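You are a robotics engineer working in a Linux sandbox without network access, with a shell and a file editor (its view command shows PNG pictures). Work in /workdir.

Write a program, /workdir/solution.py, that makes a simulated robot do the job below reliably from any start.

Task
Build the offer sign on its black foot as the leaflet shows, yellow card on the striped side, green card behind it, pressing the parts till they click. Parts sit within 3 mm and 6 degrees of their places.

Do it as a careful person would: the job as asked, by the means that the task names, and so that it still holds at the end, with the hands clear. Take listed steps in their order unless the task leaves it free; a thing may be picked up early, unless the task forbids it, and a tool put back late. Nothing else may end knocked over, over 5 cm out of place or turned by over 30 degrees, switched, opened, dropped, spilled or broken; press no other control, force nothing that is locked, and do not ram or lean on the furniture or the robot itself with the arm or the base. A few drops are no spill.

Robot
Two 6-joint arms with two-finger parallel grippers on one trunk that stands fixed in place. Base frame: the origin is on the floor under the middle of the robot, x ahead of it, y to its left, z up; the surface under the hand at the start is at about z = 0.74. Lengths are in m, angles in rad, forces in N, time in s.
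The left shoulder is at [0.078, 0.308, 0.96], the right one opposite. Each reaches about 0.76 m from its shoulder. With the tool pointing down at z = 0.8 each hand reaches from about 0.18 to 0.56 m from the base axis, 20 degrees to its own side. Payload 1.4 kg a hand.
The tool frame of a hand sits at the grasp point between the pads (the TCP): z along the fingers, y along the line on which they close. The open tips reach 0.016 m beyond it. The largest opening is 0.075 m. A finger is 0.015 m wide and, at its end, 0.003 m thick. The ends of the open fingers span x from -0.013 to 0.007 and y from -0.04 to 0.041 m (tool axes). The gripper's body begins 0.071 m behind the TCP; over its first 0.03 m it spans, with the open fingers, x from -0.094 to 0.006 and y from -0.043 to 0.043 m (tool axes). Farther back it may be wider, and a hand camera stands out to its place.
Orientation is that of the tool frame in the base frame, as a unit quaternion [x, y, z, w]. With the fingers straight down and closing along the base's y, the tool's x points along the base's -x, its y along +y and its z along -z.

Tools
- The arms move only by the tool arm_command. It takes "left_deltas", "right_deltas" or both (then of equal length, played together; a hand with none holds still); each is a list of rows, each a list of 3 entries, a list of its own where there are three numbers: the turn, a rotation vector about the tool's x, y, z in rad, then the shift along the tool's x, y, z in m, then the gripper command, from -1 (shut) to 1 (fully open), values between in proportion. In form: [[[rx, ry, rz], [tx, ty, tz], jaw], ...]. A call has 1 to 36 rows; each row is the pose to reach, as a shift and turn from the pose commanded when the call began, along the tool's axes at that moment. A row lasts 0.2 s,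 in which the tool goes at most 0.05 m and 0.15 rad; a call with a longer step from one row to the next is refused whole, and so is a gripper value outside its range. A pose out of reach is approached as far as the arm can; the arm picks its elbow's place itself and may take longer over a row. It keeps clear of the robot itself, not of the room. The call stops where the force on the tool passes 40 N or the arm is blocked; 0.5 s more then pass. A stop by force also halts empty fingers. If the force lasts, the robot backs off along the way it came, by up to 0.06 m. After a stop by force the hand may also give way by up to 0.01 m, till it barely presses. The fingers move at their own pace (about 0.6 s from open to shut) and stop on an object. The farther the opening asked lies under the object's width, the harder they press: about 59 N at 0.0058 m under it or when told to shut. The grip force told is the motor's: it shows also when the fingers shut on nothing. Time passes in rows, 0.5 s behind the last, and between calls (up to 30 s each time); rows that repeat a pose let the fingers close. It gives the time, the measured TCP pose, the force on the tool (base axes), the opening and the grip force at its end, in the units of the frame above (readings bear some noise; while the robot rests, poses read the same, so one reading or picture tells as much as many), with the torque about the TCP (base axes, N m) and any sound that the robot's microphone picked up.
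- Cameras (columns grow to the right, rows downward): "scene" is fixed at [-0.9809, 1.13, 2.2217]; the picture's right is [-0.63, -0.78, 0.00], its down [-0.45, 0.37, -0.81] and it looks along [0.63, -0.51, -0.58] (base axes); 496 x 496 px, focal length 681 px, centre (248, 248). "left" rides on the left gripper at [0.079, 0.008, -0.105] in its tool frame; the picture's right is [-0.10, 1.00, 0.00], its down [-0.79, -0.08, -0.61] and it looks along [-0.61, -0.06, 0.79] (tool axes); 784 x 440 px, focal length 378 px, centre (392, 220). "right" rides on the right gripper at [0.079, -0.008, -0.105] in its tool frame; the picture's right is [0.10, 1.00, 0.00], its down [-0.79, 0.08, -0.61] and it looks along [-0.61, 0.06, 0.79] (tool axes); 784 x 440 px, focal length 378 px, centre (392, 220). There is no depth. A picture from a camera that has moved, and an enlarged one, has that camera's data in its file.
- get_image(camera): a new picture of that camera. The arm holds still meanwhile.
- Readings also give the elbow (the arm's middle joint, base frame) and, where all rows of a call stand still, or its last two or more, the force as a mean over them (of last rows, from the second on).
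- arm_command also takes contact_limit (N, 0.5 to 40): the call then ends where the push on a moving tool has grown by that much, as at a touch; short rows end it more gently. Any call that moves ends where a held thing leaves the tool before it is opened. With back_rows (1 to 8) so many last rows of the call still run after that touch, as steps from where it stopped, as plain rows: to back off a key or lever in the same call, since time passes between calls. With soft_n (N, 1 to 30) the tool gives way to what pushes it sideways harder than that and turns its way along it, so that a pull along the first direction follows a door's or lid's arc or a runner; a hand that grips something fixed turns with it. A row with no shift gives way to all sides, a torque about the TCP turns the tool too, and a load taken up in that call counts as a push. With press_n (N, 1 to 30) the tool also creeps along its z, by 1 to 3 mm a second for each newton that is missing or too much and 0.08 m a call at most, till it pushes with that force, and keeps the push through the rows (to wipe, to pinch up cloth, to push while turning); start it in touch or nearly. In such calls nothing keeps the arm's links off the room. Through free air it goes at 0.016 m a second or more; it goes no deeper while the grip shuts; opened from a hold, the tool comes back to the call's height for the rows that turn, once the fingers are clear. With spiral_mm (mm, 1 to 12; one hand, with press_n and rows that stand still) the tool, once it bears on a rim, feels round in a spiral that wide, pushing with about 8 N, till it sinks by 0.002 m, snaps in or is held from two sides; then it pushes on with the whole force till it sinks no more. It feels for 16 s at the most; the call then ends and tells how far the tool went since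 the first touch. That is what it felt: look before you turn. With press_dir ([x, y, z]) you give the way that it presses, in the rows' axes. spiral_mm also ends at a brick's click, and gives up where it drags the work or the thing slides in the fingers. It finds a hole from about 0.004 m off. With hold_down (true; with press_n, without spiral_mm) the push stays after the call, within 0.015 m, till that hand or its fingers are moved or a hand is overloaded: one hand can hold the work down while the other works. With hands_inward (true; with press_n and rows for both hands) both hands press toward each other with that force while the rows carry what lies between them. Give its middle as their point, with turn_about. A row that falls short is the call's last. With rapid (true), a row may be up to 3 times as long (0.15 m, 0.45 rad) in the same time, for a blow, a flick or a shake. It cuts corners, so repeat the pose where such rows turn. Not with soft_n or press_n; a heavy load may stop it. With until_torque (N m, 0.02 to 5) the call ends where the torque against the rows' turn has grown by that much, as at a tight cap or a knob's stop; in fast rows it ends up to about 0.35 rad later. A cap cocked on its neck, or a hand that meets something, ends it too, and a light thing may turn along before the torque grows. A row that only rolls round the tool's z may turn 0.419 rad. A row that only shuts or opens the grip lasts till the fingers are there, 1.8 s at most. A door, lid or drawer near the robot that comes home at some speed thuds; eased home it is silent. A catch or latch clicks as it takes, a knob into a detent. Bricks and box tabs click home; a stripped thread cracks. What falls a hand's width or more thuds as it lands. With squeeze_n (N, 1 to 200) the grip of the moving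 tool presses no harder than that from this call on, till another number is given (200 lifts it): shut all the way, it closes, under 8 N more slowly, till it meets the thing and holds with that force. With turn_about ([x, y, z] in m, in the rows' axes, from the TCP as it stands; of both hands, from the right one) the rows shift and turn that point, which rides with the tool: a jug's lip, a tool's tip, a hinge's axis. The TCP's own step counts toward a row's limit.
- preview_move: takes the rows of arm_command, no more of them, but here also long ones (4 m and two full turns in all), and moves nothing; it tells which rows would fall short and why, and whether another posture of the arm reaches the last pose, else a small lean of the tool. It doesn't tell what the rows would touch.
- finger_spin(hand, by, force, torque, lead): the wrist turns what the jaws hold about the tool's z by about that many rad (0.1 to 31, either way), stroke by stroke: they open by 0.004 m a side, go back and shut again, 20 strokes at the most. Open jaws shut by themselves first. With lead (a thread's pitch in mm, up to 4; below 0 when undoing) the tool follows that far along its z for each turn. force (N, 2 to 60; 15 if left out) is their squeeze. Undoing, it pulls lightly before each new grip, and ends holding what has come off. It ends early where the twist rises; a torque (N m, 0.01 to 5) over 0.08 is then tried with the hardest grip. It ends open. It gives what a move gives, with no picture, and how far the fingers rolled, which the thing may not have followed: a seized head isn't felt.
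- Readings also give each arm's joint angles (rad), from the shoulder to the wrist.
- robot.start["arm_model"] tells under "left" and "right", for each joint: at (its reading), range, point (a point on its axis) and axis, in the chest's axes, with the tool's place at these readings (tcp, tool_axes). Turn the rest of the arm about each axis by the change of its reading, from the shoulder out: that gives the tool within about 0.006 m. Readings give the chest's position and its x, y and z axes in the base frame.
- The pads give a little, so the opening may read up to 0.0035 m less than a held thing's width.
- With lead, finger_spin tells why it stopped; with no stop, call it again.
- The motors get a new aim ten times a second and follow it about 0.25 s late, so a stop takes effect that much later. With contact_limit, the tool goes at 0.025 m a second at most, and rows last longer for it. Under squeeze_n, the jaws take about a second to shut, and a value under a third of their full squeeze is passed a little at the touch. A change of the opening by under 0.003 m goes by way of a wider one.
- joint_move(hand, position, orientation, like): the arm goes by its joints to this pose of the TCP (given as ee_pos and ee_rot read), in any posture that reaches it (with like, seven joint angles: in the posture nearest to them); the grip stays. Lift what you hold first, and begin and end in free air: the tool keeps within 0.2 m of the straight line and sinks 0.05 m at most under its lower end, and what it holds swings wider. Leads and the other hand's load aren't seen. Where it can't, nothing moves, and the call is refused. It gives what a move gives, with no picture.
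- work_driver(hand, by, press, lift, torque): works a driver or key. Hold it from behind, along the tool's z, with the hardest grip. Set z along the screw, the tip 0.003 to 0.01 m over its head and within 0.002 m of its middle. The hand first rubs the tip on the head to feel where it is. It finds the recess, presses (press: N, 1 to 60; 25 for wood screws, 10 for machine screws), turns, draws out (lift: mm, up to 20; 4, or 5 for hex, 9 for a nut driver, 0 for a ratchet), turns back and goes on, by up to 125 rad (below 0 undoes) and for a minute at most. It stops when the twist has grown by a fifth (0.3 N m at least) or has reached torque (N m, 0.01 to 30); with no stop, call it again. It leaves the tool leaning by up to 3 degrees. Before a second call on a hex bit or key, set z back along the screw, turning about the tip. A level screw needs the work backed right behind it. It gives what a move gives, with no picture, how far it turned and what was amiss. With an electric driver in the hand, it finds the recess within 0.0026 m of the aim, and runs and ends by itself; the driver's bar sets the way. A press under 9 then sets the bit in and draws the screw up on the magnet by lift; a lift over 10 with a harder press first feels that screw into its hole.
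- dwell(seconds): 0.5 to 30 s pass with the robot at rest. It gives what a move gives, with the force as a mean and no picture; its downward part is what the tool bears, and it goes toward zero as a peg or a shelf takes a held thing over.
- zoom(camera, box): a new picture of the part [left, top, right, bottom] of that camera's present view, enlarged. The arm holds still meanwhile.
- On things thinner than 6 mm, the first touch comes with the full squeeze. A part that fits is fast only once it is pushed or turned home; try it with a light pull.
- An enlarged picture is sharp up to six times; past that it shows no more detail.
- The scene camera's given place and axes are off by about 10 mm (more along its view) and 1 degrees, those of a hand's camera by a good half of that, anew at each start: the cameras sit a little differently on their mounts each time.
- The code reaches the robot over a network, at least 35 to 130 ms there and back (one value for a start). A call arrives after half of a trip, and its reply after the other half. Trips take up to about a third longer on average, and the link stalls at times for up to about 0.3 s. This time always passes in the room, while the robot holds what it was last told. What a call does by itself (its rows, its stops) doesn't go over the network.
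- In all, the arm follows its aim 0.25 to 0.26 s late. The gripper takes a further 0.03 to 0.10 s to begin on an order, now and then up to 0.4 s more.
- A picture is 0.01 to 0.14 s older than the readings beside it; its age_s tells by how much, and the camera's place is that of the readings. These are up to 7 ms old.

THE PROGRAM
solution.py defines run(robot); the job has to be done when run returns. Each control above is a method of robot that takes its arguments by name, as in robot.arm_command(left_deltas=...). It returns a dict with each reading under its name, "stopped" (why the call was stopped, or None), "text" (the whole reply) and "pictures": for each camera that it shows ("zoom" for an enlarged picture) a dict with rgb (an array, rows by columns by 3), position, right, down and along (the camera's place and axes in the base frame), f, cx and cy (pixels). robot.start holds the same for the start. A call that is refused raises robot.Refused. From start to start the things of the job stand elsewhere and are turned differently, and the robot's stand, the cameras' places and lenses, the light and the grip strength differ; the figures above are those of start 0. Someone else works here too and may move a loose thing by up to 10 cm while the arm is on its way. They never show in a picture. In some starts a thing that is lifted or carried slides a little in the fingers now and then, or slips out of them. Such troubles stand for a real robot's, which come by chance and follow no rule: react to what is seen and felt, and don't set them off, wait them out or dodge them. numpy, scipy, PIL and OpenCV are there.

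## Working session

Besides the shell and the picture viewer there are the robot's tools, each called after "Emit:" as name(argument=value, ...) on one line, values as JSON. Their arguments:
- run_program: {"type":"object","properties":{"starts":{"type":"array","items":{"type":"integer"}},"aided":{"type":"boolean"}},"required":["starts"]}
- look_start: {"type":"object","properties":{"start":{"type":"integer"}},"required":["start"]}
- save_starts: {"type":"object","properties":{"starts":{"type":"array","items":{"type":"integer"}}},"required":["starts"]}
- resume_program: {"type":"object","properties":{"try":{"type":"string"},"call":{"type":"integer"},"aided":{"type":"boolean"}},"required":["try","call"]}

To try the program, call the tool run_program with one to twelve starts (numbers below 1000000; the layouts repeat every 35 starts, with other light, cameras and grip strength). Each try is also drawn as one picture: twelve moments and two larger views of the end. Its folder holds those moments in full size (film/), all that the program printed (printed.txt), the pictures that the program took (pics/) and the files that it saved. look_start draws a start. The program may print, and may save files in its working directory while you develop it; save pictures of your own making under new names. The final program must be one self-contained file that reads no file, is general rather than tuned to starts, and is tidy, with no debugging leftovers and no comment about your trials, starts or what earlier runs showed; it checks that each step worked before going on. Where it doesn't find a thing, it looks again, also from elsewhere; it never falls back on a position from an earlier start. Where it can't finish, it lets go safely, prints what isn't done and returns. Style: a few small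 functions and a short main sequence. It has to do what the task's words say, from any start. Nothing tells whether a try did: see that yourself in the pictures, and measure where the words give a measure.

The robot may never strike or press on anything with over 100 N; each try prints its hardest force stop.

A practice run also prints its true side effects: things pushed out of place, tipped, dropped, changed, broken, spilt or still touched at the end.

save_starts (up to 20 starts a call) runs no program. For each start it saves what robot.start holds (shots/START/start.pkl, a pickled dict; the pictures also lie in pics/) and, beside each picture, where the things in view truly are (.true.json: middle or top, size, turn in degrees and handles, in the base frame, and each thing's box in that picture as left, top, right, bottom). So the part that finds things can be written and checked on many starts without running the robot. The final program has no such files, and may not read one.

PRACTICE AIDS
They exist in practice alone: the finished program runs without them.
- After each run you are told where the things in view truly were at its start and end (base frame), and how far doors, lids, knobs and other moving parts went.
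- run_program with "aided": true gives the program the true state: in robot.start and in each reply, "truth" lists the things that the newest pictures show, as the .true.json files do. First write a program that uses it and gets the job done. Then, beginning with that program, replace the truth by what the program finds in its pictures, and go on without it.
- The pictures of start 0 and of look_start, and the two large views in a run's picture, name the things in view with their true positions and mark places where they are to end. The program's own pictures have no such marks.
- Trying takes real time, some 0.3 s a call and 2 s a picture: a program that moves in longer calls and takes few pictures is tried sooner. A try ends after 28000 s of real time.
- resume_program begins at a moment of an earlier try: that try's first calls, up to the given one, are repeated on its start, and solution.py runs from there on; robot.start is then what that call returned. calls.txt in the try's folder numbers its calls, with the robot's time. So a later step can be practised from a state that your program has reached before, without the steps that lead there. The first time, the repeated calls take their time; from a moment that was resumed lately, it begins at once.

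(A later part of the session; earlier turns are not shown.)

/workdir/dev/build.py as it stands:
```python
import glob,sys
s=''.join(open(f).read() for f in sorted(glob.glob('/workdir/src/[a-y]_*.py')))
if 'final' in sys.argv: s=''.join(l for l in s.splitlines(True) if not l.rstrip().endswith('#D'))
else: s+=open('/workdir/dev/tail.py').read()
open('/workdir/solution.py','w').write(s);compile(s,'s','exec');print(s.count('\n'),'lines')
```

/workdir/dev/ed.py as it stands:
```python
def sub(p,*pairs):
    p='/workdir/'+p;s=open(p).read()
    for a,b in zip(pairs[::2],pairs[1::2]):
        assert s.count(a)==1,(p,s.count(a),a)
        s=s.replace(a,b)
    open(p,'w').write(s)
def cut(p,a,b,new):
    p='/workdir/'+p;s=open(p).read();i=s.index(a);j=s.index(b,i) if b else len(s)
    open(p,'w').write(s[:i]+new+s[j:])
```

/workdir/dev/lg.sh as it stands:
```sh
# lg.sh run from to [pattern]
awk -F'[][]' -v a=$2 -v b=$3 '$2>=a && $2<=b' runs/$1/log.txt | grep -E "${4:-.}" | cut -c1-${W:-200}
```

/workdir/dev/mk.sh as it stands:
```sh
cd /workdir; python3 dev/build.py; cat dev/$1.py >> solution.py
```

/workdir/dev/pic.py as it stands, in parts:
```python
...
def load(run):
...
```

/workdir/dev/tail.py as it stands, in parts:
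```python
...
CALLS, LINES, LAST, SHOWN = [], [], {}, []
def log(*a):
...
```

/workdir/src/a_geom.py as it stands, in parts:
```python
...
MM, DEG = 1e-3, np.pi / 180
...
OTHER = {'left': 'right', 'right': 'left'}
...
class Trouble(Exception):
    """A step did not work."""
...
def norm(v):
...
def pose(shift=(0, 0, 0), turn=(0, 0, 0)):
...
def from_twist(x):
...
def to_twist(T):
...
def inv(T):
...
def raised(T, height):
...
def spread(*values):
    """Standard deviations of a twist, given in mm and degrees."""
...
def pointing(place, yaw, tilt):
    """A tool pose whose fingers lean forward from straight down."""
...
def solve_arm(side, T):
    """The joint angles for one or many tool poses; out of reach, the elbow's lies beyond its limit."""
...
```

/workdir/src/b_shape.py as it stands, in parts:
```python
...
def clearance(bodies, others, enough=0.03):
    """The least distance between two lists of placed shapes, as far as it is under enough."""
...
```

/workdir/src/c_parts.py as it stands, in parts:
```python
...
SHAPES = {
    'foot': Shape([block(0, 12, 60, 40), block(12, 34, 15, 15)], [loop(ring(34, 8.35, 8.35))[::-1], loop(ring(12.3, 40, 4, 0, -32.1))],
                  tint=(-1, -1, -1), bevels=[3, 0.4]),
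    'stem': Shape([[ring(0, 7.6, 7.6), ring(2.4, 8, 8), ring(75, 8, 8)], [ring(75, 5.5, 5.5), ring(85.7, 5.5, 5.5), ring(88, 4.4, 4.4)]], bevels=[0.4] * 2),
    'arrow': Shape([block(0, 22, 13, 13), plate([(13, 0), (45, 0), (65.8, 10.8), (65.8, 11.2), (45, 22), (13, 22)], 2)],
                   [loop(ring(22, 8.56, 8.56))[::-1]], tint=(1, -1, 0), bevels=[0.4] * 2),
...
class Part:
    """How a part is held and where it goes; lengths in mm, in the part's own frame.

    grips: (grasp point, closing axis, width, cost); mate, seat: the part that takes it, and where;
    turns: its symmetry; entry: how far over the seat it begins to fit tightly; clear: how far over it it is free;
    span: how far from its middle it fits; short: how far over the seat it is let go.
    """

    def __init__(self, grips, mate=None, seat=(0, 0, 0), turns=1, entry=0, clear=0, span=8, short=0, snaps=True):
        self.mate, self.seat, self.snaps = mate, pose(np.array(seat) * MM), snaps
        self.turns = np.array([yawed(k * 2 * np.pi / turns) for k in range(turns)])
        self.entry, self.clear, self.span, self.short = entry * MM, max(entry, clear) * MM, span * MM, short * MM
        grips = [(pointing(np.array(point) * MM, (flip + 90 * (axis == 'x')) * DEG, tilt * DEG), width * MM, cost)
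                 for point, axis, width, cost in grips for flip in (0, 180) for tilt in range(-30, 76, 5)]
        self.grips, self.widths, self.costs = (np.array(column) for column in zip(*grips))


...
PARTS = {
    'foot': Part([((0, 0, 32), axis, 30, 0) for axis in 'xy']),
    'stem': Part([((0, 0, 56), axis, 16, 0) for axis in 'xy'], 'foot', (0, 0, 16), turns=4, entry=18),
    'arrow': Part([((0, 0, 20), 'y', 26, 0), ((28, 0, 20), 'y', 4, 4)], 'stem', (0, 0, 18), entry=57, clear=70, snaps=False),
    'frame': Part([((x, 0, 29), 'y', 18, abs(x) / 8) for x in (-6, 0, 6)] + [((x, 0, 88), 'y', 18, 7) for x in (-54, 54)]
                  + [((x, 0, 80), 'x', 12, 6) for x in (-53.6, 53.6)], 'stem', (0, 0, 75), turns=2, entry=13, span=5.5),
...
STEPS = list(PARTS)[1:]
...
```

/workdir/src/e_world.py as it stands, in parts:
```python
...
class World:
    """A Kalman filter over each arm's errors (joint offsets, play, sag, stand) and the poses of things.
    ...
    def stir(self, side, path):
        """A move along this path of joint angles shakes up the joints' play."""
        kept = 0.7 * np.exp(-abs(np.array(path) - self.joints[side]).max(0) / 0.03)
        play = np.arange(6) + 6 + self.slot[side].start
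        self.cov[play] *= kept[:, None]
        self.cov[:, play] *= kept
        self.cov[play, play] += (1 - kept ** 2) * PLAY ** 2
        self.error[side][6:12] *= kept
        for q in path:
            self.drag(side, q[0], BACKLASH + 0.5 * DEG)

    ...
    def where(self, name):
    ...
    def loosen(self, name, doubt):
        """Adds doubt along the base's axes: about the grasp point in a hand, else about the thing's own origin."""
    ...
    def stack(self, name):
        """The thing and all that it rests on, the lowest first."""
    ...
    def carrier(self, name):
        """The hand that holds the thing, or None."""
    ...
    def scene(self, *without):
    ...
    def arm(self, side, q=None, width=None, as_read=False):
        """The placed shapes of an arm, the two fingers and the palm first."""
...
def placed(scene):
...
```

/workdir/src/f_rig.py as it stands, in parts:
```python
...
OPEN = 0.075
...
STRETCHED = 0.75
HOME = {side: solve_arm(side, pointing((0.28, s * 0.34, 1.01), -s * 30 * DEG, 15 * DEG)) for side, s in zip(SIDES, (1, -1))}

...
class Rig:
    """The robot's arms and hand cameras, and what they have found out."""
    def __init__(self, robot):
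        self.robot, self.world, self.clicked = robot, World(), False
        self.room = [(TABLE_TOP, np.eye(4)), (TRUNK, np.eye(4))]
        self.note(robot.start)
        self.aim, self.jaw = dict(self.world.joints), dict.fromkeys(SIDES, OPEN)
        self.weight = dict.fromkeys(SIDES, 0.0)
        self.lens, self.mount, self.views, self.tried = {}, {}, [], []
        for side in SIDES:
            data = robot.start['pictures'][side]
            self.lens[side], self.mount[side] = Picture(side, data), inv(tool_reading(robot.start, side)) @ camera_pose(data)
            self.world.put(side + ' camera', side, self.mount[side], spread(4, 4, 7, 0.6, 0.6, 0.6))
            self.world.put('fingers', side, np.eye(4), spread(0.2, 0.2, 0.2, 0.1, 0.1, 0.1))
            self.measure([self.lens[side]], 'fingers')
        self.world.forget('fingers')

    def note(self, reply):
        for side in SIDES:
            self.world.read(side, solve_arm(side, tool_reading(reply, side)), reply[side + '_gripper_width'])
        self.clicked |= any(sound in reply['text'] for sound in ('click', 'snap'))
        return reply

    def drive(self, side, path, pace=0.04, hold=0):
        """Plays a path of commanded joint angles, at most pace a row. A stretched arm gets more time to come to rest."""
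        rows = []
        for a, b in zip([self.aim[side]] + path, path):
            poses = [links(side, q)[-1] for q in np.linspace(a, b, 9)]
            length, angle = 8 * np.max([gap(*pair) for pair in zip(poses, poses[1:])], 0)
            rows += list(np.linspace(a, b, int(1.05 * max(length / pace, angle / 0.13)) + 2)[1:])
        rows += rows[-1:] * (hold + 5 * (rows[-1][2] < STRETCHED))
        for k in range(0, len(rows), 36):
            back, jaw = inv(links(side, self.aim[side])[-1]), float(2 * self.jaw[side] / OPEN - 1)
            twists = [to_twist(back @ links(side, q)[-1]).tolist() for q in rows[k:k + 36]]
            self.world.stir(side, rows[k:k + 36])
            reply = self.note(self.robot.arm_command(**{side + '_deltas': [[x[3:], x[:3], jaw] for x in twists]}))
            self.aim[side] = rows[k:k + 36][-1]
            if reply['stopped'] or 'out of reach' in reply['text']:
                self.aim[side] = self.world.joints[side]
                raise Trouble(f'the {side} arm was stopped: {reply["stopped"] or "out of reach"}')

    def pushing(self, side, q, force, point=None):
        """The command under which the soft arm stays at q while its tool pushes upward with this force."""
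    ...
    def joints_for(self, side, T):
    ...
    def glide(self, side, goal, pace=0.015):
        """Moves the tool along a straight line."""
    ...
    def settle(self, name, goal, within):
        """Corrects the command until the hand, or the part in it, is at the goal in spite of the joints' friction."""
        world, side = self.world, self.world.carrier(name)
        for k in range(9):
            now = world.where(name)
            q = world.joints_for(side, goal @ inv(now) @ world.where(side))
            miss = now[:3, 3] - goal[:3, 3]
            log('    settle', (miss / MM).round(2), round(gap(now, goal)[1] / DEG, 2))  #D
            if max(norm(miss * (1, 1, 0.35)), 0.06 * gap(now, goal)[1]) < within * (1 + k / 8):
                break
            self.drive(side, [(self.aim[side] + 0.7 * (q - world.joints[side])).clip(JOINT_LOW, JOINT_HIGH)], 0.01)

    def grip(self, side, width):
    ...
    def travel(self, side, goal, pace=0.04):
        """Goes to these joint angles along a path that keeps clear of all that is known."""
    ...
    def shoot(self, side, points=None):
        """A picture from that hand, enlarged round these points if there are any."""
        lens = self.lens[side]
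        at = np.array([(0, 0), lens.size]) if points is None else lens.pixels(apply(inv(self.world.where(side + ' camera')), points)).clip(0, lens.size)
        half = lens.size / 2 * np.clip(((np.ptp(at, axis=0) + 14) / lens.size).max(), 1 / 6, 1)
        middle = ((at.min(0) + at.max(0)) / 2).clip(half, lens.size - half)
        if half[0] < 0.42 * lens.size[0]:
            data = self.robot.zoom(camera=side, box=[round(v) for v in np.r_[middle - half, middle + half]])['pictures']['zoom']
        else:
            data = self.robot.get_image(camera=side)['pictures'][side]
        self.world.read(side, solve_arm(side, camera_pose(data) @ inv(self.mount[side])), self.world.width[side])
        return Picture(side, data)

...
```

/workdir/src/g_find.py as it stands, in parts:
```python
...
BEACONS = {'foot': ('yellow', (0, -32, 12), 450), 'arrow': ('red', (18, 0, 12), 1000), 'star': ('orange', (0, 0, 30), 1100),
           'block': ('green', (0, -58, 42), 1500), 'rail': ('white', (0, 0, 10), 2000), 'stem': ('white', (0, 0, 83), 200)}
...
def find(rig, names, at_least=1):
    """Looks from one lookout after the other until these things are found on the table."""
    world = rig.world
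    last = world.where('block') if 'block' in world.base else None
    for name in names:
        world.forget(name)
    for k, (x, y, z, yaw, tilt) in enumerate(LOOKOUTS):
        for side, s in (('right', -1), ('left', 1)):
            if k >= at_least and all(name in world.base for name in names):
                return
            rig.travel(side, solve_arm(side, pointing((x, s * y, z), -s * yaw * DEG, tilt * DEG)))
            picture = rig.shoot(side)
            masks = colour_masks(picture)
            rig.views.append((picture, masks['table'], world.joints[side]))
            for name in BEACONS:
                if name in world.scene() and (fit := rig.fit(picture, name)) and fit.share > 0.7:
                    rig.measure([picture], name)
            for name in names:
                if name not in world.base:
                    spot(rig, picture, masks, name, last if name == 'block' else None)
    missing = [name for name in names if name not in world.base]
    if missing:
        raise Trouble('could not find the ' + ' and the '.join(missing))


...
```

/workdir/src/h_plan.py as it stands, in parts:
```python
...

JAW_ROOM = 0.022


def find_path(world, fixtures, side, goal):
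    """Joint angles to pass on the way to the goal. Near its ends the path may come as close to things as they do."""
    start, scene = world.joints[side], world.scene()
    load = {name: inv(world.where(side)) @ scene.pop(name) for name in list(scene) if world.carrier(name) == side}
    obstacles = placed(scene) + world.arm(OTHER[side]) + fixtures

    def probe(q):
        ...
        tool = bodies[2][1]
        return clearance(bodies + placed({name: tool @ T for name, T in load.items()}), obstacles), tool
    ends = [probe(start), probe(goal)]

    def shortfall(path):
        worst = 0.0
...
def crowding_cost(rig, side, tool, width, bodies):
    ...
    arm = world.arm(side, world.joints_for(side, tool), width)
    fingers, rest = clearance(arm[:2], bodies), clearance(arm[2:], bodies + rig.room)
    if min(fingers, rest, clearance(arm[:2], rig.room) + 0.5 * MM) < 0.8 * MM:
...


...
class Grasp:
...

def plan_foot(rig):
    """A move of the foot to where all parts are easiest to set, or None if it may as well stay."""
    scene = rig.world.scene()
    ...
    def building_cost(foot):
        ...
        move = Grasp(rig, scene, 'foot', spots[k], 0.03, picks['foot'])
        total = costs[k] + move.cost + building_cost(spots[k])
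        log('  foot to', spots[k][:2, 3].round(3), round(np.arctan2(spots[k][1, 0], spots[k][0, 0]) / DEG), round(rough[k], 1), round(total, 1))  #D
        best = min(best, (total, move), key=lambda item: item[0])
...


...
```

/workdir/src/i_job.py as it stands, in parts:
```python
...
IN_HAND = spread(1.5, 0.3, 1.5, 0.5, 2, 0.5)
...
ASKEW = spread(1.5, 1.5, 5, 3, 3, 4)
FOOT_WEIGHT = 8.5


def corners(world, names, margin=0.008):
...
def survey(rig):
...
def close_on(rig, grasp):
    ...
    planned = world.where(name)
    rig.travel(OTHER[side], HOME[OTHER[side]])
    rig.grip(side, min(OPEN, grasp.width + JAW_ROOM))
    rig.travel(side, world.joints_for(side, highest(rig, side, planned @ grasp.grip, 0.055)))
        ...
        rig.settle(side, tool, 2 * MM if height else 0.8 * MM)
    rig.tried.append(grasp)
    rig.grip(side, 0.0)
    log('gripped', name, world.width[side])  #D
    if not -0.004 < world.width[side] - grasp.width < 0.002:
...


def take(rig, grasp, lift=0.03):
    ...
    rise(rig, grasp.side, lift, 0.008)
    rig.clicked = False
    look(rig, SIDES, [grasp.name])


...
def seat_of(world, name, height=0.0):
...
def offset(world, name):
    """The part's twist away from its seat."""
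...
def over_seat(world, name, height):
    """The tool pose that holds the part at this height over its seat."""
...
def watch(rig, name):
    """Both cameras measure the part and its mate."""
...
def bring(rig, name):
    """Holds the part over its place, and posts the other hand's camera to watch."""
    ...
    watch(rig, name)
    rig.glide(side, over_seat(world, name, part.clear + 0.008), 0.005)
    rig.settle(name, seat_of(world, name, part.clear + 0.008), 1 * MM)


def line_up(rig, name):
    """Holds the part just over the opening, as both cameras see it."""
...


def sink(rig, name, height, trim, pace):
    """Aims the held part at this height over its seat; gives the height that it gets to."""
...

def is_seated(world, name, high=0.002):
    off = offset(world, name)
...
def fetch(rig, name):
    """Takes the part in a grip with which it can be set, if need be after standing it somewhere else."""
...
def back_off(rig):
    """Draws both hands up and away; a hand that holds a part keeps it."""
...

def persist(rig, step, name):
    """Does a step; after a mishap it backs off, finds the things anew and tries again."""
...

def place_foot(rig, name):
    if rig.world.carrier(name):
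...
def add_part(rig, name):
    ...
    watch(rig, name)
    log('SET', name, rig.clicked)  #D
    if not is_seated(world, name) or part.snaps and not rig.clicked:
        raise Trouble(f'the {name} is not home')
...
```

```bash
cd /workdir && cp -r src dev/old/src_c4 && PYTHONPATH=dev:$PYTHONPATH python3 - <<'E'
from ed import *
# --- rig
sub('src/f_rig.py',
"pointing((0.28, s * 0.34, 1.01), -s * 30 * DEG, 15 * DEG)","pointing((0.25, s * 0.44, 1.03), -s * 45 * DEG, 15 * DEG)",
"self.robot, self.world, self.clicked = robot, World(), False","self.robot, self.world, self.catches = robot, World(), 0",
"""        self.clicked |= any(sound in reply['text'] for sound in ('click', 'snap'))
        return reply
""","""        return self.listen(reply)

    def listen(self, reply):
        \"\"\"Counts the catches that are shut: one snaps as it takes and pops as it lets go.\"\"\"
        text = reply['text']
        self.catches += text.count('snap') + text.count('click') - text.count('pop')
        return reply
""",
"""                raise Trouble(f'the {side} arm was stopped: {reply["stopped"] or "out of reach"}')
""","""                raise Trouble(f'the {side} arm was stopped: {reply["stopped"] or "out of reach"}')
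""",
"""                break
            self.drive(side, [(self.aim""","""                break
            if abs(self.aim[side] - self.pushing(side, world.joints[side], self.weight[side]))[:3].max() > 1.6 * DEG:
                raise Trouble(f'the {side} arm is up against something')
            self.drive(side, [(self.aim""",
"data = self.robot.zoom(camera=side, box=[round(v) for v in np.r_[middle - half, middle + half]])['pictures']['zoom']",
"data = self.listen(self.robot.zoom(camera=side, box=[round(v) for v in np.r_[middle - half, middle + half]]))['pictures']['zoom']",
"data = self.robot.get_image(camera=side)['pictures'][side]","data = self.listen(self.robot.get_image(camera=side))['pictures'][side]")
# --- planning
sub('src/h_plan.py',
"""    obstacles = placed(scene) + world.arm(OTHER[side]) + fixtures
""","""    things, robot = placed(scene) + fixtures, world.arm(OTHER[side])
""",
"""        return clearance(bodies + placed({name: tool @ T for name, T in load.items()}), obstacles), tool
    ends = [probe(start), probe(goal)]
""","""        bodies += placed({name: tool @ T for name, T in load.items()})
        return min(clearance(bodies, things), clearance(bodies, robot, 0.04) - ARM_ROOM), tool
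    ends = [probe(start), probe(goal)]
    if ends[1][0] < -0.012:
        raise Trouble(f'there is no room for the {side} arm')
""",
"JAW_ROOM = 0.022\n","JAW_ROOM = 0.022\nARM_ROOM = 0.015\n",
"fingers, rest = clearance(arm[:2], bodies), clearance(arm[2:], bodies + rig.room)","fingers, rest = clearance(arm[:2], bodies), clearance(arm[2:], bodies + rig.room) - 0.002",
"""        total = costs[k] + move.cost + building_cost(spots[k])
""","""        total = costs[k] + move.cost + building_cost(spots[k]) + 12 * in_the_way(scene, 'foot', spots[k])
""",
"""def plan_foot(rig):
""","""def in_the_way(scene, name, goal):
    \"\"\"Whether something stands in the straight, low way of the part to the goal.\"\"\"
    start, others = raised(scene[name], 0.02), placed({other: T for other, T in scene.items() if other != name})
    step = to_twist(inv(scene[name]) @ goal)
    return clearance([(SHAPES[name], start @ from_twist(step * share)) for share in np.linspace(0.1, 0.9, 9)], others) < 0.015


def plan_foot(rig):
""")
sub('src/g_find.py',
"""            rig.travel(side, solve_arm(side, pointing((x, s * y, z), -s * yaw * DEG, tilt * DEG)))
""","""            lookout = solve_arm(side, pointing((x, s * y, z), -s * yaw * DEG, tilt * DEG))
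            if clearance(world.arm(side, lookout), world.arm(OTHER[side]), 0.05) < 0.04:
                rig.travel(OTHER[side], HOME[OTHER[side]])
            rig.travel(side, lookout)
""")
# --- job
sub('src/i_job.py',
"    rig.clicked = False\n","",
"""    rig.travel(OTHER[side], HOME[OTHER[side]])
    rig.grip(side, min(OPEN, grasp.width + JAW_ROOM))""","""    rig.tried.append(grasp)
    rig.travel(OTHER[side], HOME[OTHER[side]])
    rig.grip(side, min(OPEN, grasp.width + JAW_ROOM))""",
"""    rig.tried.append(grasp)
    rig.grip(side, 0.0)""","""    rig.grip(side, 0.0)""")
cut('src/i_job.py','def line_up','def is_seated','''def sink(rig, name, heights, trim, pace):
    """Aims the held part at these heights over its seat, with a trim for the joints; gives the height that it gets to."""
    world, side = rig.world, rig.world.carrier(name)
    rig.drive(side, [rig.joints_for(side, over_seat(world, name, height)) + trim for height in heights], pace, hold=1)
    log('  sink' if len(heights) == 1 else '    swoop', round(heights[-1] / MM, 1), (offset(world, name) / spread(1, 1, 1, 1, 1, 1)).round(2), np.round(LAST[side + '_contact_force'], 1), (trim / DEG).round(2))  #D
    return offset(world, name)[2]


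def line_up(rig, name, trim, aside):
    """Lowers the part to just over the opening, trimming the command until both cameras see it arrive there.

    It always comes from above, so that the joints' friction is the same as on its way in.
    """
    world, part, side = rig.world, PARTS[name], rig.world.carrier(name)
    hover = part.entry + 0.0025

    def miss():
        off = offset(world, name) - np.r_[aside, hover, 0, 0, 0]
        return max(norm(off[:2]) + part.span * abs(off[5]), 0.3 * abs(off[2]), 0.04 * norm(off[3:5]))
    for k in range(14):
        sink(rig, name, (hover + 0.008, hover), trim, 0.002)
        if miss() < part.play * (1.2 + k / 8) or k % 5 == 4:
            watch(rig, name)
            if miss() < part.play * (1 + k / 8):
                break
        goal = seat_of(world, name, hover) @ pose((*aside, 0)) @ inv(world.local[name])
        trim = trim + 0.6 * (world.joints_for(side, goal) - world.joints[side])
    return trim


def enter(rig, name):
    """Lowers the part lightly into the opening; where it lands on the rim, it tries again, more and more widely."""
    part, trim = PARTS[name], np.zeros(6)
    for k in range(12):
        trim = line_up(rig, name, trim, 0.1 * MM * k * np.array([np.cos(2.4 * k), np.sin(2.4 * k)]))
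        if sink(rig, name, [part.entry - 0.006], trim, 0.7 * MM) < part.entry - 0.0028:
            return trim
        rig.world.loosen(name, 0.15 * IN_HAND)
    raise Trouble(f'the {name} would not go in')


def slide_down(rig, name, trim):
    part = PARTS[name]
    for height in np.linspace(part.entry - 0.007, part.short, int((part.entry - part.short) / 0.009) + 1)[1:]:
        if sink(rig, name, [height], trim, 0.003) > height + 0.011:
            raise Trouble(f'the {name} jams')


def latched(rig, name):
    """Whether all catches up to this part's have been heard to shut."""
    return rig.catches >= sum(PARTS[step].snaps for step in STEPS[:STEPS.index(name) + 1])


def press(rig, name):
    """Pushes the held part straight down, harder and harder till it clicks; one without a catch only lightly."""
    world, side, part = rig.world, rig.world.carrier(name), PARTS[name]
    q = rig.joints_for(side, over_seat(world, name, part.short))
    for force in (5, 9, 14, 20) if part.snaps else () if part.short else (4,):
        if part.snaps and latched(rig, name):
            break
        rig.drive(side, [rig.pushing(side, q, -force, world.where(name)[:3, 3])], 0.003, hold=2)
        log('  press', force, (offset(world, name) / spread(1, 1, 1, 1, 1, 1)).round(2), LAST[side + '_mean force'], rig.catches)  #D
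    rig.drive(side, [world.joints[side]], 0.006)


''')
sub('src/i_job.py',
"log('SET', name, rig.clicked)","log('SET', name, rig.catches)",
"part.snaps and not rig.clicked:","part.snaps and not latched(rig, name):",
"""    rig.glide(side, over_seat(world, name, part.clear + 0.008), 0.005)
    rig.settle(name, seat_of(world, name, part.clear + 0.008), 1 * MM)
""","""    rig.glide(side, over_seat(world, name, part.clear + 0.008), 0.005)
    rig.settle(name, seat_of(world, name, part.clear + 0.008), 1.5 * MM)
""")
cut('src/i_job.py','def persist','def place_foot','''def recover(rig, name):
    """Backs off and finds the part and the foot anew."""
    world = rig.world
    back_off(rig)
    roots = {world.stack(thing)[0] for thing in (name, 'foot')}
    find(rig, [root for root in BEACONS if root in roots and not world.carrier(root)])


def persist(rig, step, name):
    """Does a step; after a mishap it recovers and tries again."""
    for attempt in range(ATTEMPTS):
        try:
            if attempt:
                recover(rig, name)
            return step(rig, name)
        except Trouble as trouble:
            log('TROUBLE', name, trouble)  #D
            if attempt == ATTEMPTS - 1:
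                raise


''')
sub('src/i_job.py',"FOOT_WEIGHT = 8.5\n","FOOT_WEIGHT = 8.5\nATTEMPTS = 7\n")
sub('src/c_parts.py',
"span: how far from its middle it fits; short: how far over the seat it is let go.","span: how far from its middle it fits; play: how exactly it is aimed; short: how far over the seat it is let go.",
"span=8, short=0,","span=8, play=0.8, short=0,",
"self.entry, self.clear, self.span, self.short = entry * MM, max(entry, clear) * MM, span * MM, short * MM",
"self.entry, self.clear, self.span, self.play, self.short = np.array([entry, max(entry, clear), span, play, short]) * MM",
"entry=57, clear=70, snaps","entry=57, clear=70, play=0.45, snaps")
E
python3 dev/build.py; (time sh dev/pt.sh) 2>&1
```

```text
1518 lines
0 17s r3 0.08->0.52,-0.18,-150 ste:r25(1) arr:r15(4) fra:r35@54(9) gre:r30(2) yel:r40(4) rai:r25(1) sta:r30(2) 
1 18s r3 0.07->0.46,-0.16,15 ste:r20(1) arr:r5(4) fra:l40@54(8) gre:r25(1) yel:r30(4) rai:r25(1) sta:r15(3) 
2 17s stay ste:r20(1) arr:r5(9) fra:l35@-54(8) gre:r50(5) yel:l65(9) rai:r35(3) sta:r40(5) 
3 16s stay ste:r20(1) arr:r10(3) fra:r30@-6(7) gre:r20@-20(5) yel:r25@-20(7) rai:r25(1) sta:r30(2) 
4 21s stay ste:l20(1) arr:l-10(11) fra:l25@6(4) gre:r35(2) yel:l35(5) rai:l30(2) sta:l25(3) 
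5 13s l6 0.18->0.40,0.00,-75 ste:l25(1) arr:r30(3) fra:l25@-54(7) gre:l30(2) yel:l30(4) rai:r25(2) sta:l45(11) 
6 18s stay ste:r25(1) arr:r20(3) fra:r25@-6(4) gre:l50(4) yel:l50(5) rai:r15(3) sta:r35(8) 
7 21s stay ste:r20(1) arr:r15(3) fra:l25(5) gre:l40(3) yel:l40(5) rai:r20(2) sta:r20(6) 
8 20s stay ste:r25(1) arr:l20(5) fra:l25@6(5) gre:r35(2) yel:r40@-20(6) rai:r25(1) sta:l30(8) 
9 19s r4 0.27->0.28,0.09,-120 ste:r20(1) arr:l5(4) fra:l25@6(4) gre:r30(1) yel:r40(3) rai:l15(4) sta:r25(2) 
10 19s r3 0.01->0.44,-0.10,135 ste:r25(1) arr:r20(3) fra:l25(5) gre:l40(3) yel:l40(4) rai:r25(2) sta:l35(6) 
11 18s r3 0.05->0.40,-0.15,15 ste:r20(1) arr:r0(4) fra:r25@-6(4) gre:r25(1) yel:r20@-20(5) rai:r25(2) sta:r40(3) 
12 21s r4 0.26->0.31,0.03,-120 ste:r25(1) arr:r45(4) fra:l25(5) gre:r25(1) yel:r35(4) rai:r10(3) sta:r25(2) 
13 19s r4 0.08->0.31,-0.10,120 ste:r15(1) arr:r-10(5) fra:r25(5) gre:l30(2) yel:l35(4) rai:r15(2) sta:r0(12) 
14 18s stay ste:r25(1) arr:r15(4) fra:l40@-54(8) gre:r45(4) yel:r45(7) rai:r30(2) sta:r40(5) 
15 22s stay ste:r25(1) arr:l25(3) fra:l25@6(4) gre:r40(2) yel:r55(5) rai:l30(2) sta:l45(9) 
16 20s l3 0.04->0.42,0.06,0 ste:l20(1) arr:l-5(6) fra:l25@6(4) gre:l25(2) yel:l30(4) rai:r30(2) sta:r35(3) 
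17 17s r3 0.20->0.33,-0.04,-60 ste:r20(1) arr:r-5(6) fra:l25@6(4) gre:l25(1) yel:l30(4) rai:r20(2) sta:r35(7) 
18 9s r4 0.16->0.54,-0.30,-165 ste:r25(1) arr:r35(2) fra:r45@54(10) gre:r35(2) yel:r50(5) rai:r25(1) sta:r35(2) 
19 19s r4 0.03->0.52,-0.12,-150 ste:r25(1) arr:r25(3) fra:l45@54(8) gre:r30(2) yel:r40(4) rai:r25(1) sta:r40(2) 
20 15s r5 0.25->0.43,-0.21,15 ste:r20(1) arr:r30(2) fra:l45@54(8) gre:r45(3) yel:r65@-20(8) rai:r10(2) sta:r30(2) 
21 17s r4 0.25->0.33,-0.06,-60 ste:l25(1) arr:l0(5) fra:l25@-54(8) gre:l25(2) yel:l30(4) rai:r20(2) sta:l25(2) 
22 21s r4 0.05->0.42,-0.02,120 ste:r20(1) arr:l10(5) fra:l25@6(4) gre:l30(2) yel:l35(4) rai:l25(2) sta:l35(2) 
23 15s stay ste:r25(1) arrow FAIL fra:r45@54(9) gre:r45(3) yel:r50(4) rai:r35(2) sta:r40(3) 
24 14s stay ste:r25(1) arr:r25(3) fra:r40@54(8) gre:l50(4) yel:l50(5) rai:l40(2) sta:l45(5) 
25 19s r3 0.21->0.31,-0.18,-15 ste:r20(1) arr:r10(3) fra:l25(6) gre:r25(2) yel:r30(4) rai:r15(1) sta:r15(3) 
26 12s r4 0.04->0.51,-0.16,-15 ste:r25(1) arr:r25(3) fra:r35@54(9) gre:r30@-20(3) yel:r40@-20(6) rai:r20(2) sta:r25(2) 
27 16s r4 0.22->0.37,-0.12,105 ste:r25(1) arr:r25(3) fra:l30@-54(8) gre:l35(2) yel:l35(4) rai:l30(2) sta:l35(2) 
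28 16s stay ste:r20(1) arr:r25(3) fra:r25@54(7) gre:r35(2) yel:r35(5) rai:r25(2) sta:r25(3) 
29 19s r4 0.08->0.51,-0.24,180 ste:r20(1) arr:r35(2) fra:r25(5) gre:r30(1) yel:r40(3) rai:r25(2) sta:r30(2) 
30 18s r3 0.03->0.42,-0.15,180 ste:r20(1) arr:r-5(6) fra:r25@-6(5) gre:r20@-20(3) yel:r15(5) rai:r5(3) sta:r25(1) 
31 19s stay ste:r15(1) arr:r-5(6) fra:l30@6(7) gre:l50(4) yel:l50(5) rai:r10(4) sta:r25(3) 
32 21s r4 0.09->0.49,-0.29,120 ste:r20(1) arr:r25(3) fra:r25@-6(4) gre:r30(3) yel:r35(5) rai:r0(5) sta:r-10(5) 
33 26s r3 0.03->0.42,0.04,-150 ste:r30(1) arr:r20(3) fra:l25@6(4) gre:r35(2) yel:r55(4) rail FAIL sta:r45(8) 
34 21s l4 0.07->0.43,0.06,150 ste:l25(1) arr:l25(3) fra:l25@6(4) gre:l25(2) yel:l30(4) rai:l25(1) sta:l35(2) 

real	5m59.684s
user	10m57.095s
sys	0m23.287s
```

```bash
cd /workdir && cat > dev/exp3.py <<'E'

def real_run(robot):
    rig = Rig(robot)
    survey(rig)
    persist(rig, place_foot, 'foot')
    persist(rig, add_part, 'stem')
    fetch(rig, 'arrow'); bring(rig, 'arrow')
    for k in range(6):
        n = len(CALLS); trim = enter(rig, 'arrow'); log('ENTERED', len(CALLS) - n)
        side = rig.world.carrier('arrow')
        rig.glide(side, over_seat(rig.world, 'arrow', 0.08), 0.004)
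        rig.world.loosen('arrow', 0.5 * IN_HAND)
        watch(rig, 'arrow')
E
sh dev/mk.sh exp3
```

```text
1518 lines
```

Emit:
run_program(starts=[6,7,15])

```text
start 6: the program ran to its end; ended at 526 s after 328 calls; force stops 0; side effects: sg arrow is still touched; picture: runs/033_start6/film.png
truly, at the start (base frame, m): sign foot middle [0.442, -0.158, 0.757], turned 116.0 degrees; pointer arrow middle [0.271, 0.026, 0.751], turned 95.0 degrees; green offer card middle [0.362, 0.02, 0.782], turned -97.0 degrees; yellow offer card middle [0.407, 0.015, 0.782], turned -97.0 degrees; sign stem middle [0.415, -0.311, 0.784], turned -117.0 degrees; card frame middle [0.47, 0.007, 0.817], turned -97.0 degrees; top rail middle [0.295, -0.241, 0.75], turned -77.0 degrees; sale star middle [0.563, -0.026, 0.771], turned -95.0 degrees; number two block middle [0.51, -0.494, 0.756], turned -85.0 degrees; number nine block middle [0.51, -0.557, 0.756], turned -94.0 degrees; parts block middle [0.42, 0.013, 0.758], turned -97.0 degrees
truly, at the end (base frame, m): sign foot middle [0.442, -0.158, 0.757], turned 116.0 degrees; pointer arrow middle [0.427, -0.134, 0.86], turned 116.0 degrees; green offer card middle [0.362, 0.02, 0.782], turned -97.0 degrees; yellow offer card middle [0.407, 0.015, 0.782], turned -97.0 degrees; sign stem middle [0.442, -0.158, 0.8], turned -64.0 degrees; card frame middle [0.47, 0.007, 0.817], turned -97.0 degrees; top rail middle [0.295, -0.241, 0.75], turned -77.0 degrees; sale star middle [0.563, -0.026, 0.771], turned -95.0 degrees; parts block middle [0.42, 0.013, 0.758], turned -97.0 degrees; offer sign leaflet middle [0.719, -0.146, 0.873], turned -87.0 degrees; number two block middle [0.51, -0.494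, 0.756], turned -85.0 degrees; number three block middle [0.582, -0.494, 0.756], turned -91.0 degrees; number eight block middle [0.654, -0.494, 0.756], turned -91.0 degrees; number nine block middle [0.51, -0.557, 0.756], turned -94.0 degrees; number six block middle [0.582, -0.557, 0.756], turned -94.0 degrees

start 7: the program ran to its end; ended at 240 s after 133 calls; force stops 0; side effects: sg arrow is still touched; picture: runs/033_start7/film.png
truly, at the start (base frame, m): sign foot middle [0.435, -0.054, 0.757], turned -88.0 degrees; pointer arrow middle [0.273, 0.034, 0.751], turned -127.0 degrees; green offer card middle [0.42, 0.118, 0.782], turned -100.0 degrees; yellow offer card middle [0.465, 0.111, 0.782], turned -100.0 degrees; sign stem middle [0.361, -0.061, 0.784], turned -68.0 degrees; card frame middle [0.527, 0.1, 0.817], turned -100.0 degrees; top rail middle [0.43, -0.201, 0.75], turned 122.0 degrees; sale star middle [0.323, 0.178, 0.771], turned -168.0 degrees; number two block middle [0.51, -0.394, 0.756], turned -85.0 degrees; parts block middle [0.478, 0.108, 0.758], turned -100.0 degrees; number nine block middle [0.51, -0.457, 0.756], turned -94.0 degrees; offer sign leaflet middle [0.707, -0.036, 0.873], turned -82.0 degrees; number six block middle [0.582, -0.457, 0.756], turned -94.0 degrees; number seven block middle [0.51, -0.52, 0.756], turned -99.0 degrees
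truly, at the end (base frame, m): sign foot middle [0.435, -0.054, 0.757], turned -87.0 degrees; pointer arrow middle [0.435, -0.081, 0.861], turned -88.0 degrees; green offer card middle [0.42, 0.118, 0.782], turned -100.0 degrees; yellow offer card middle [0.465, 0.111, 0.782], turned -100.0 degrees; sign stem middle [0.435, -0.054, 0.8], turned 2.0 degrees; card frame middle [0.527, 0.1, 0.817], turned -100.0 degrees; top rail middle [0.43, -0.201, 0.75], turned 122.0 degrees; sale star middle [0.323, 0.178, 0.771], turned -168.0 degrees; parts block middle [0.478, 0.108, 0.758], turned -100.0 degrees; offer sign leaflet middle [0.707, -0.036, 0.873], turned -82.0 degrees; number two block middle [0.51, -0.394, 0.756], turned -85.0 degrees; number three block middle [0.582, -0.394, 0.756], turned -91.0 degrees; number eight block middle [0.654, -0.394, 0.756], turned -91.0 degrees; number nine block middle [0.51, -0.457, 0.756], turned -94.0 degrees; number six block middle [0.582, -0.457, 0.756], turned -94.0 degrees

start 15: the program ran to its end; ended at 256 s after 155 calls; force stops 0; side effects: sg arrow is still touched; picture: runs/033_start15/film.png
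truly, at the start (base frame, m): sign foot middle [0.461, 0.058, 0.757], turned 25.0 degrees; pointer arrow middle [0.305, 0.054, 0.751], turned -75.0 degrees; green offer card middle [0.36, 0.224, 0.782], turned -92.0 degrees; yellow offer card middle [0.405, 0.223, 0.782], turned -92.0 degrees; sign stem middle [0.377, -0.042, 0.784], turned -117.0 degrees; card frame middle [0.469, 0.221, 0.817], turned -92.0 degrees; top rail middle [0.343, -0.151, 0.75], turned 120.0 degrees; sale star middle [0.517, -0.087, 0.771], turned -79.0 degrees; parts block middle [0.419, 0.222, 0.758], turned -92.0 degrees; number two block middle [0.56, -0.294, 0.756], turned -85.0 degrees; number nine block middle [0.56, -0.357, 0.756], turned -94.0 degrees; number three block middle [0.632, -0.294, 0.756], turned -91.0 degrees
truly, at the end (base frame, m): sign foot middle [0.399, 0.06, 0.757], turned -60.0 degrees; pointer arrow middle [0.41, 0.038, 0.86], turned -60.0 degrees; green offer card middle [0.36, 0.224, 0.782], turned -92.0 degrees; yellow offer card middle [0.405, 0.223, 0.782], turned -92.0 degrees; sign stem middle [0.399, 0.06, 0.8], turned -150.0 degrees; card frame middle [0.469, 0.221, 0.817], turned -92.0 degrees; top rail middle [0.343, -0.151, 0.75], turned 120.0 degrees; sale star middle [0.517, -0.087, 0.771], turned -79.0 degrees; parts block middle [0.419, 0.222, 0.758], turned -92.0 degrees; offer sign leaflet middle [0.756, -0.017, 0.873], turned -91.0 degrees; number three block middle [0.632, -0.294, 0.756], turned -91.0 degrees
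```

```bash
cd /workdir && for s in 6 7 15; do grep -E "ENTERED|sink 51|TROUB" runs/033_start$s/log.txt | cut -c1-62 | tr '\n' ';' | sed 's/  */ /g' | cut -c1-1800; echo; echo; done; W=150 sh dev/lg.sh 033_start6 85 135 'sink|swoop|off|ENT'
```

```text
[95] sink 51.0 [ 0.1 -1.69 56.37 0. 0.09 -0.02] [ 1.9 -;[107] sink 51.0 [-0.48 -0.9 51.78 -0.11 0.08 -0.08] [ 0.8 ;[107] ENTERED 36;[138] sink 51.0 [-0.74 -1. 51.38 -0.24 0.16 -0.08] [-0.6 ;[138] ENTERED 28;[163] sink 51.0 [-0.93 -1.75 52.07 -0.34 0.25 -0.19] [-0.6 ;[163] ENTERED 22;[188] sink 51.0 [-0.48 -1.26 50.08 0.05 0.12 0.18] [-0.1 ;[188] ENTERED 22;[212] sink 51.0 [-1.13 -2.02 56.63 -0.26 0.18 -0.09] [ 1. ;[231] sink 51.0 [-0.71 -1.43 51.18 -0. -0.05 -0.06] [-1.9 ;[231] ENTERED 40;[255] sink 51.0 [-0.06 -1.27 56.31 -0.2 0.14 -0.01] [-1. ;[282] sink 51.0 [ 0.18 -0.41 56.48 -0.13 -0.05 0.07] [-0.4 ;[303] sink 51.0 [-0.46 -2.03 56.42 -0.17 0.15 -0.15] [0.9 0;[313] sink 51.0 [ 0.01 -0.51 56.32 -0.18 0.04 0.16] [ 1.1 ;[325] sink 51.0 [-0.97 -0.87 50.85 -0.13 0.07 -0.16] [ 0.7 ;[325] ENTERED 91;


[75] sink 51.0 [-0.23 -0.03 56.65 0.26 0.03 0.22] [0.6 0.;[81] sink 51.0 [ 0.04 -0.47 56.45 0.13 0.07 0.25] [1.3 0.;[86] sink 51.0 [-0.37 -0.17 53.38 -0.07 0.02 -0.07] [-0.1 -;[86] ENTERED 17;[99] sink 51.0 [-0.08 -0.13 52.15 0.16 0.02 0.33] [-0.5 ;[99] ENTERED 10;[107] sink 51.0 [ 0.11 -0.1 51.1 -0.07 -0.09 -0.03] [-0.6 ;[107] ENTERED 5;[115] sink 51.0 [ 0.01 0.26 51.82 0.3 0.11 -0.06] [-0.4 ;[115] ENTERED 5;[122] sink 51.0 [-0.6 0.19 53.01 0.13 0.11 0.21] [ 0.6 ;[122] ENTERED 4;[130] sink 51.0 [-0.18 0.52 52.33 0.26 0.08 0.07] [-0.2 ;[130] ENTERED 5;


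[99] sink 51.0 [-0.15 -0.07 52.01 -0. -0.05 -0.04] [0.1 0.;[99] ENTERED 5;[107] sink 51.0 [ 0. 0.21 51.98 0.04 -0.1 0.05] [ 0. ;[107] ENTERED 5;[119] sink 51.0 [ 0.98 0.18 56.98 0.14 -0.2 -0.04] [-0.6 ;[125] sink 51.0 [-0.43 -0.1 51.21 -0.05 -0.04 0.12] [ 0. ;[125] ENTERED 15;[135] sink 51.0 [-0.16 0.3 50.66 0.18 0.09 -0.18] [-0.3 ;[135] ENTERED 7;[144] sink 51.0 [-0.13 -0.14 51.64 0.01 0.01 -0.2 ] [ 0.2 ;[144] ENTERED 6;[152] sink 51.0 [-0.11 -0.03 51.95 0.13 -0.09 -0.04] [ 0.3 ;[152] ENTERED 5;


[85]     swoop 59.5 [-0.96 -0.37 58.4  -0.01  0.22 -0.09] [ 1.2 -0.7 -0.6] [-0.1   0.18  0.16 -0.34  0.22  0.05]
[86]     swoop 59.5 [ 0.25 -0.68 59.44 -0.21 -0.13  0.01] [0.9 0.3 0.6] [-0.06  0.1   0.14 -0.2   0.35  0.1 ]
[88]   off arrow [ 0.97  0.82 59.97 -0.09 -0.34  0.  ] [0.26 0.14 0.22 0.23 0.25 0.38]
[89]     swoop 59.5 [-0.2  -0.9  60.83 -0.17 -0.04 -0.05] [-0.2 -0.2 -0.5] [ 0.01  0.26 -0.06 -0.14  0.15  0.06]
[91]   off arrow [ 1.08  0.47 61.28 -0.13 -0.38 -0.05] [0.24 0.14 0.21 0.22 0.24 0.36]
[92]     swoop 59.5 [ 0.   -1.05 59.77 -0.    0.13 -0.14] [ 0.4 -0.5 -0.2] [ 0.09  0.46 -0.13 -0.22 -0.09  0.05]
[94]   off arrow [ 0.84  0.46 60.23  0.11 -0.05 -0.03] [0.24 0.13 0.21 0.21 0.23 0.34]
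[95]   sink 51.0 [ 0.1  -1.69 56.37  0.    0.09 -0.02] [ 1.9 -0.2  4.1] [ 0.09  0.46 -0.13 -0.22 -0.09  0.05]
[96]     swoop 59.5 [-0.07 -0.41 58.05  0.09  0.16  0.08] [ 0.7  0.3 -0.8] [ 0.09  0.46 -0.13 -0.22 -0.09  0.05]
[98]   off arrow [ 0.8   1.14 58.57  0.22 -0.09  0.1 ] [0.26 0.13 0.22 0.21 0.29 0.34]
[99]     swoop 59.5 [ 0.03 -0.92 59.54 -0.01  0.08  0.13] [-0.1  0.5  0. ] [ 0.04  0.43 -0.22 -0.25 -0.13  0.03]
[100]     swoop 59.5 [-0.22 -0.42 59.12  0.09  0.15  0.14] [ 0.1  0.6 -0.7] [-0.01  0.31 -0.02 -0.33 -0.08 -0.01]
[102]   off arrow [ 0.24  0.85 59.66  0.12 -0.07  0.17] [0.25 0.13 0.22 0.2  0.26 0.33]
[103]     swoop 59.5 [-0.54 -1.1  58.2  -0.09  0.11 -0.24] [ 0.3 -0.2  0. ] [-0.01  0.33 -0.03 -0.45 -0.11 -0.11]
[104]     swoop 59.5 [-0.53 -0.73 59.97 -0.13  0.12 -0.07] [-0.1  0.5  0.3] [-0.02  0.2  -0.01 -0.24 -0.05  0.05]
[106]   off arrow [ 0.18  0.51 60.62 -0.02 -0.07 -0.13] [0.24 0.13 0.22 0.19 0.24 0.32]
[107]   sink 51.0 [-0.48 -0.9  51.78 -0.11  0.08 -0.08] [ 0.8 -0.5  0.7] [-0.02  0.2  -0.01 -0.24 -0.05  0.05]
[107] ENTERED 36
[110]   off arrow [ 0.65  2.25 77.02  0.49 -0.15 -0.12] [0.3  0.16 0.21 0.27 0.35 0.33]
[111]     swoop 59.5 [-0.08  0.52 61.32 -0.08  0.06 -0.14] [ 0.5  0.8 -0.3] [0. 0. 0. 0. 0. 0.]
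[112]     swoop 59.5 [-0.56  0.01 61.41 -0.14  0.19 -0.17] [-0.1  0.   0.3] [-0.01  0.21 -0.07 -0.05  0.03  0.09]
[114]   off arrow [ 0.5   1.35 62.26 -0.01 -0.12 -0.09] [0.25 0.14 0.2  0.25 0.28 0.31]
[115]     swoop 59.5 [-0.35 -1.46 59.26 -0.06  0.02  0.03] [-0.7 -0.2  0.6] [ 0.02  0.5  -0.16 -0.25 -0.05  0.13]
[116]     swoop 59.5 [-0.18 -0.03 58.05  0.08 -0.01  0.05] [-0.7 -0.6  0.2] [ 0.05  0.34  0.08 -0.29 -0.04  0.1 ]
[118]   off arrow [ 0.38  1.47 58.81  0.19 -0.13  0.04] [0.24 0.13 0.2  0.23 0.25 0.3 ]
[119]     swoop 59.5 [-0.31 -0.53 58.69  0.09  0.01  0.01] [ 0.5 -0.1  0.3] [ 0.09  0.37 -0.09 -0.3  -0.1   0.06]
[121]   off arrow [ 0.33  1.17 59.39  0.2  -0.12  0.05] [0.23 0.13 0.2  0.21 0.23 0.29]
[122]     swoop 59.5 [-0.87 -2.01 59.06 -0.14  0.16  0.06] [0.7 0.6 0.5] [ 0.12  0.39 -0.14 -0.41 -0.16  0.02]
[123]     swoop 59.5 [-0.01 -1.66 60.24 -0.46  0.23  0.04] [ 1.  -0.5 -0.1] [ 0.16  0.19  0.12 -0.39 -0.07 -0.03]
[124]     swoop 59.5 [ 0.39  0.22 59.76 -0.07  0.07  0.12] [1.2 0.7 0.2] [-0.04  0.31  0.05 -0.13  0.03  0.02]
[126]   off arrow [ 0.91  1.75 60.32 -0.   -0.11  0.13] [0.23 0.12 0.2  0.2  0.22 0.29]
[127]     swoop 59.5 [-0.54 -0.88 59.78 -0.    0.03 -0.29] [ 0.  -0.2  0.1] [-0.07  0.56 -0.24 -0.11 -0.03 -0.04]
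[128]     swoop 59.5 [-0.59  0.12 58.73  0.2   0.05 -0.13] [0.9 0.3 0.7] [ 0.02  0.48 -0.07 -0.14 -0.02  0.12]
[130]   off arrow [-0.1   1.68 59.2   0.26 -0.1  -0.14] [0.22 0.12 0.2  0.19 0.22 0.28]
[131]     swoop 59.5 [-0.07 -1.52 58.26  0.01  0.11  0.11] [1.6 0.2 1. ] [ 0.15  0.53 -0.2  -0.21 -0.06  0.16]
[132]     swoop 59.5 [ 0.25  0.12 58.8   0.31  0.05  0.26] [ 1.2 -0.5  0.3] [ 0.02  0.28  0.03 -0.2   0.01  0.14]
[134]   off arrow [ 1.05  1.7  59.23  0.32 -0.13  0.33] [0.22 0.12 0.2  0.18 0.21 0.27]
[135]     swoop 59.5 [-0.32 -0.82 59.76 -0.1   0.14  0.03] [-0.2  0.3  0.4] [-0.06  0.28 -0.01 -0.41 -0.04 -0.02]
```

```bash
cd /workdir && PYTHONPATH=dev:$PYTHONPATH python3 - <<'E'
from ed import *
sub('src/e_world.py',
'''        """A move along this path of joint angles shakes up the joints' play."""''','''        """A move along this path of joint angles shakes up the joints' play; back at the same place it is much as it was."""''',
"self.error[side][6:12] *= kept","self.error[side][6:12] *= np.exp(-abs(path[-1] - self.joints[side]).max() / 0.08)")
E
sh dev/mk.sh exp3
```

```text
1518 lines
```

Emit:
run_program(starts=[6,14])

```text
start 6: the program ran to its end; ended at 509 s after 318 calls; force stops 0; side effects: sg arrow is still touched; picture: runs/034_start6/film.png
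truly, at the start (base frame, m): sign foot middle [0.442, -0.158, 0.757], turned 116.0 degrees; pointer arrow middle [0.271, 0.026, 0.751], turned 95.0 degrees; green offer card middle [0.362, 0.02, 0.782], turned -97.0 degrees; yellow offer card middle [0.407, 0.015, 0.782], turned -97.0 degrees; sign stem middle [0.415, -0.311, 0.784], turned -117.0 degrees; card frame middle [0.47, 0.007, 0.817], turned -97.0 degrees; top rail middle [0.295, -0.241, 0.75], turned -77.0 degrees; sale star middle [0.563, -0.026, 0.771], turned -95.0 degrees; number two block middle [0.51, -0.494, 0.756], turned -85.0 degrees; number nine block middle [0.51, -0.557, 0.756], turned -94.0 degrees; parts block middle [0.42, 0.013, 0.758], turned -97.0 degrees
truly, at the end (base frame, m): sign foot middle [0.442, -0.158, 0.757], turned 116.0 degrees; pointer arrow middle [0.429, -0.135, 0.862], turned 116.0 degrees; green offer card middle [0.362, 0.02, 0.782], turned -97.0 degrees; yellow offer card middle [0.407, 0.015, 0.782], turned -97.0 degrees; sign stem middle [0.442, -0.158, 0.8], turned -64.0 degrees; card frame middle [0.47, 0.007, 0.817], turned -97.0 degrees; top rail middle [0.295, -0.241, 0.75], turned -77.0 degrees; sale star middle [0.563, -0.026, 0.771], turned -95.0 degrees; parts block middle [0.42, 0.013, 0.758], turned -97.0 degrees; offer sign leaflet middle [0.719, -0.146, 0.873], turned -87.0 degrees; number two block middle [0.51, -0.494, 0.756], turned -85.0 degrees; number three block middle [0.582, -0.494, 0.756], turned -91.0 degrees; number eight block middle [0.654, -0.494, 0.756], turned -91.0 degrees; number nine block middle [0.51, -0.557, 0.756], turned -94.0 degrees; number six block middle [0.582, -0.557, 0.756], turned -94.0 degrees

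start 14: the program ran to its end; ended at 297 s after 187 calls; force stops 0; side effects: sg arrow is still touched; picture: runs/034_start14/film.png
truly, at the start (base frame, m): sign foot middle [0.515, -0.094, 0.757], turned -99.0 degrees; pointer arrow middle [0.312, -0.044, 0.751], turned 119.0 degrees; green offer card middle [0.447, 0.082, 0.782], turned -96.0 degrees; yellow offer card middle [0.491, 0.078, 0.782], turned -96.0 degrees; sign stem middle [0.405, -0.155, 0.784], turned -79.0 degrees; card frame middle [0.555, 0.071, 0.817], turned -96.0 degrees; top rail middle [0.371, -0.239, 0.75], turned -127.0 degrees; sale star middle [0.6, -0.096, 0.771], turned 73.0 degrees; number two block middle [0.56, -0.394, 0.756], turned -85.0 degrees; number nine block middle [0.56, -0.457, 0.756], turned -94.0 degrees
truly, at the end (base frame, m): sign foot middle [0.445, -0.067, 0.757], turned 179.0 degrees; pointer arrow middle [0.417, -0.065, 0.859], turned 179.0 degrees; green offer card middle [0.447, 0.082, 0.782], turned -96.0 degrees; yellow offer card middle [0.491, 0.078, 0.782], turned -96.0 degrees; sign stem middle [0.445, -0.067, 0.8], turned -1.0 degrees; card frame middle [0.555, 0.071, 0.817], turned -96.0 degrees; top rail middle [0.371, -0.239, 0.75], turned -127.0 degrees; sale star middle [0.6, -0.096, 0.771], turned 73.0 degrees; parts block middle [0.505, 0.076, 0.758], turned -96.0 degrees; offer sign leaflet middle [0.732, -0.048, 0.873], turned -91.0 degrees; number two block middle [0.56, -0.394, 0.756], turned -85.0 degrees; number nine block middle [0.56, -0.457, 0.756], turned -94.0 degrees; number seven block middle [0.56, -0.52, 0.756], turned -99.0 degrees; number six block middle [0.632, -0.457, 0.756], turned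 -94.0 degrees; number one block middle [0.632, -0.52, 0.756], turned -83.0 degrees
```

```bash
cd /workdir && for s in 6 14; do grep -E "ENTERED|sink 51|TROUB" runs/034_start$s/log.txt | cut -c1-42 | tr '\n' ';' | sed 's/  */ /g' | cut -c1-1800; echo; echo; done
```

```text
[82] sink 51.0 [-0.54 -0.99 56.12 -0.09 ;[92] sink 51.0 [-0.37 -0.77 51.59 -0.19 ;[92] ENTERED 20;[113] sink 51.0 [-0.5 -1.25 51.3 0.03;[113] ENTERED 18;[137] sink 51.0 [-1.01 -2.6 56.14 -0.2 ;[164] sink 51.0 [-1.15 -1.4 56.03 -0.27;[185] sink 51.0 [-0.19 -1.11 51.08 -0.1 ;[185] ENTERED 69;[209] sink 51.0 [-1.14 -1.15 51.65 -0.16;[209] ENTERED 21;[241] sink 51.0 [-1.05 -0.98 56.05 -0.32;[262] sink 51.0 [-0.91 -0.97 51.73 -0.22;[262] ENTERED 50;[292] sink 51.0 [-0.35 -1.32 56.02 -0.3 ;[315] sink 51.0 [-0.59 -1.96 52.8 -0.29;[315] ENTERED 50;


[112] sink 51.0 [-0.03 -0.02 52.46 0.13;[112] ENTERED 5;[124] sink 51.0 [-0.33 -0.39 51.57 -0.06;[124] ENTERED 9;[132] sink 51.0 [-0.05 0.26 51.51 0.04;[132] ENTERED 5;[149] sink 51.0 [-1.33 0.77 56.37 0.08;[160] sink 51.0 [-0.47 0.36 54.04 0.32;[160] ENTERED 25;[168] sink 51.0 [-1.24 1.27 56.53 0.42;[172] sink 51.0 [-0.4 0.52 51.52 -0.01;[172] ENTERED 9;[184] sink 51.0 [ 0.06 -0.03 50.1 0.02;[184] ENTERED 9;
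```

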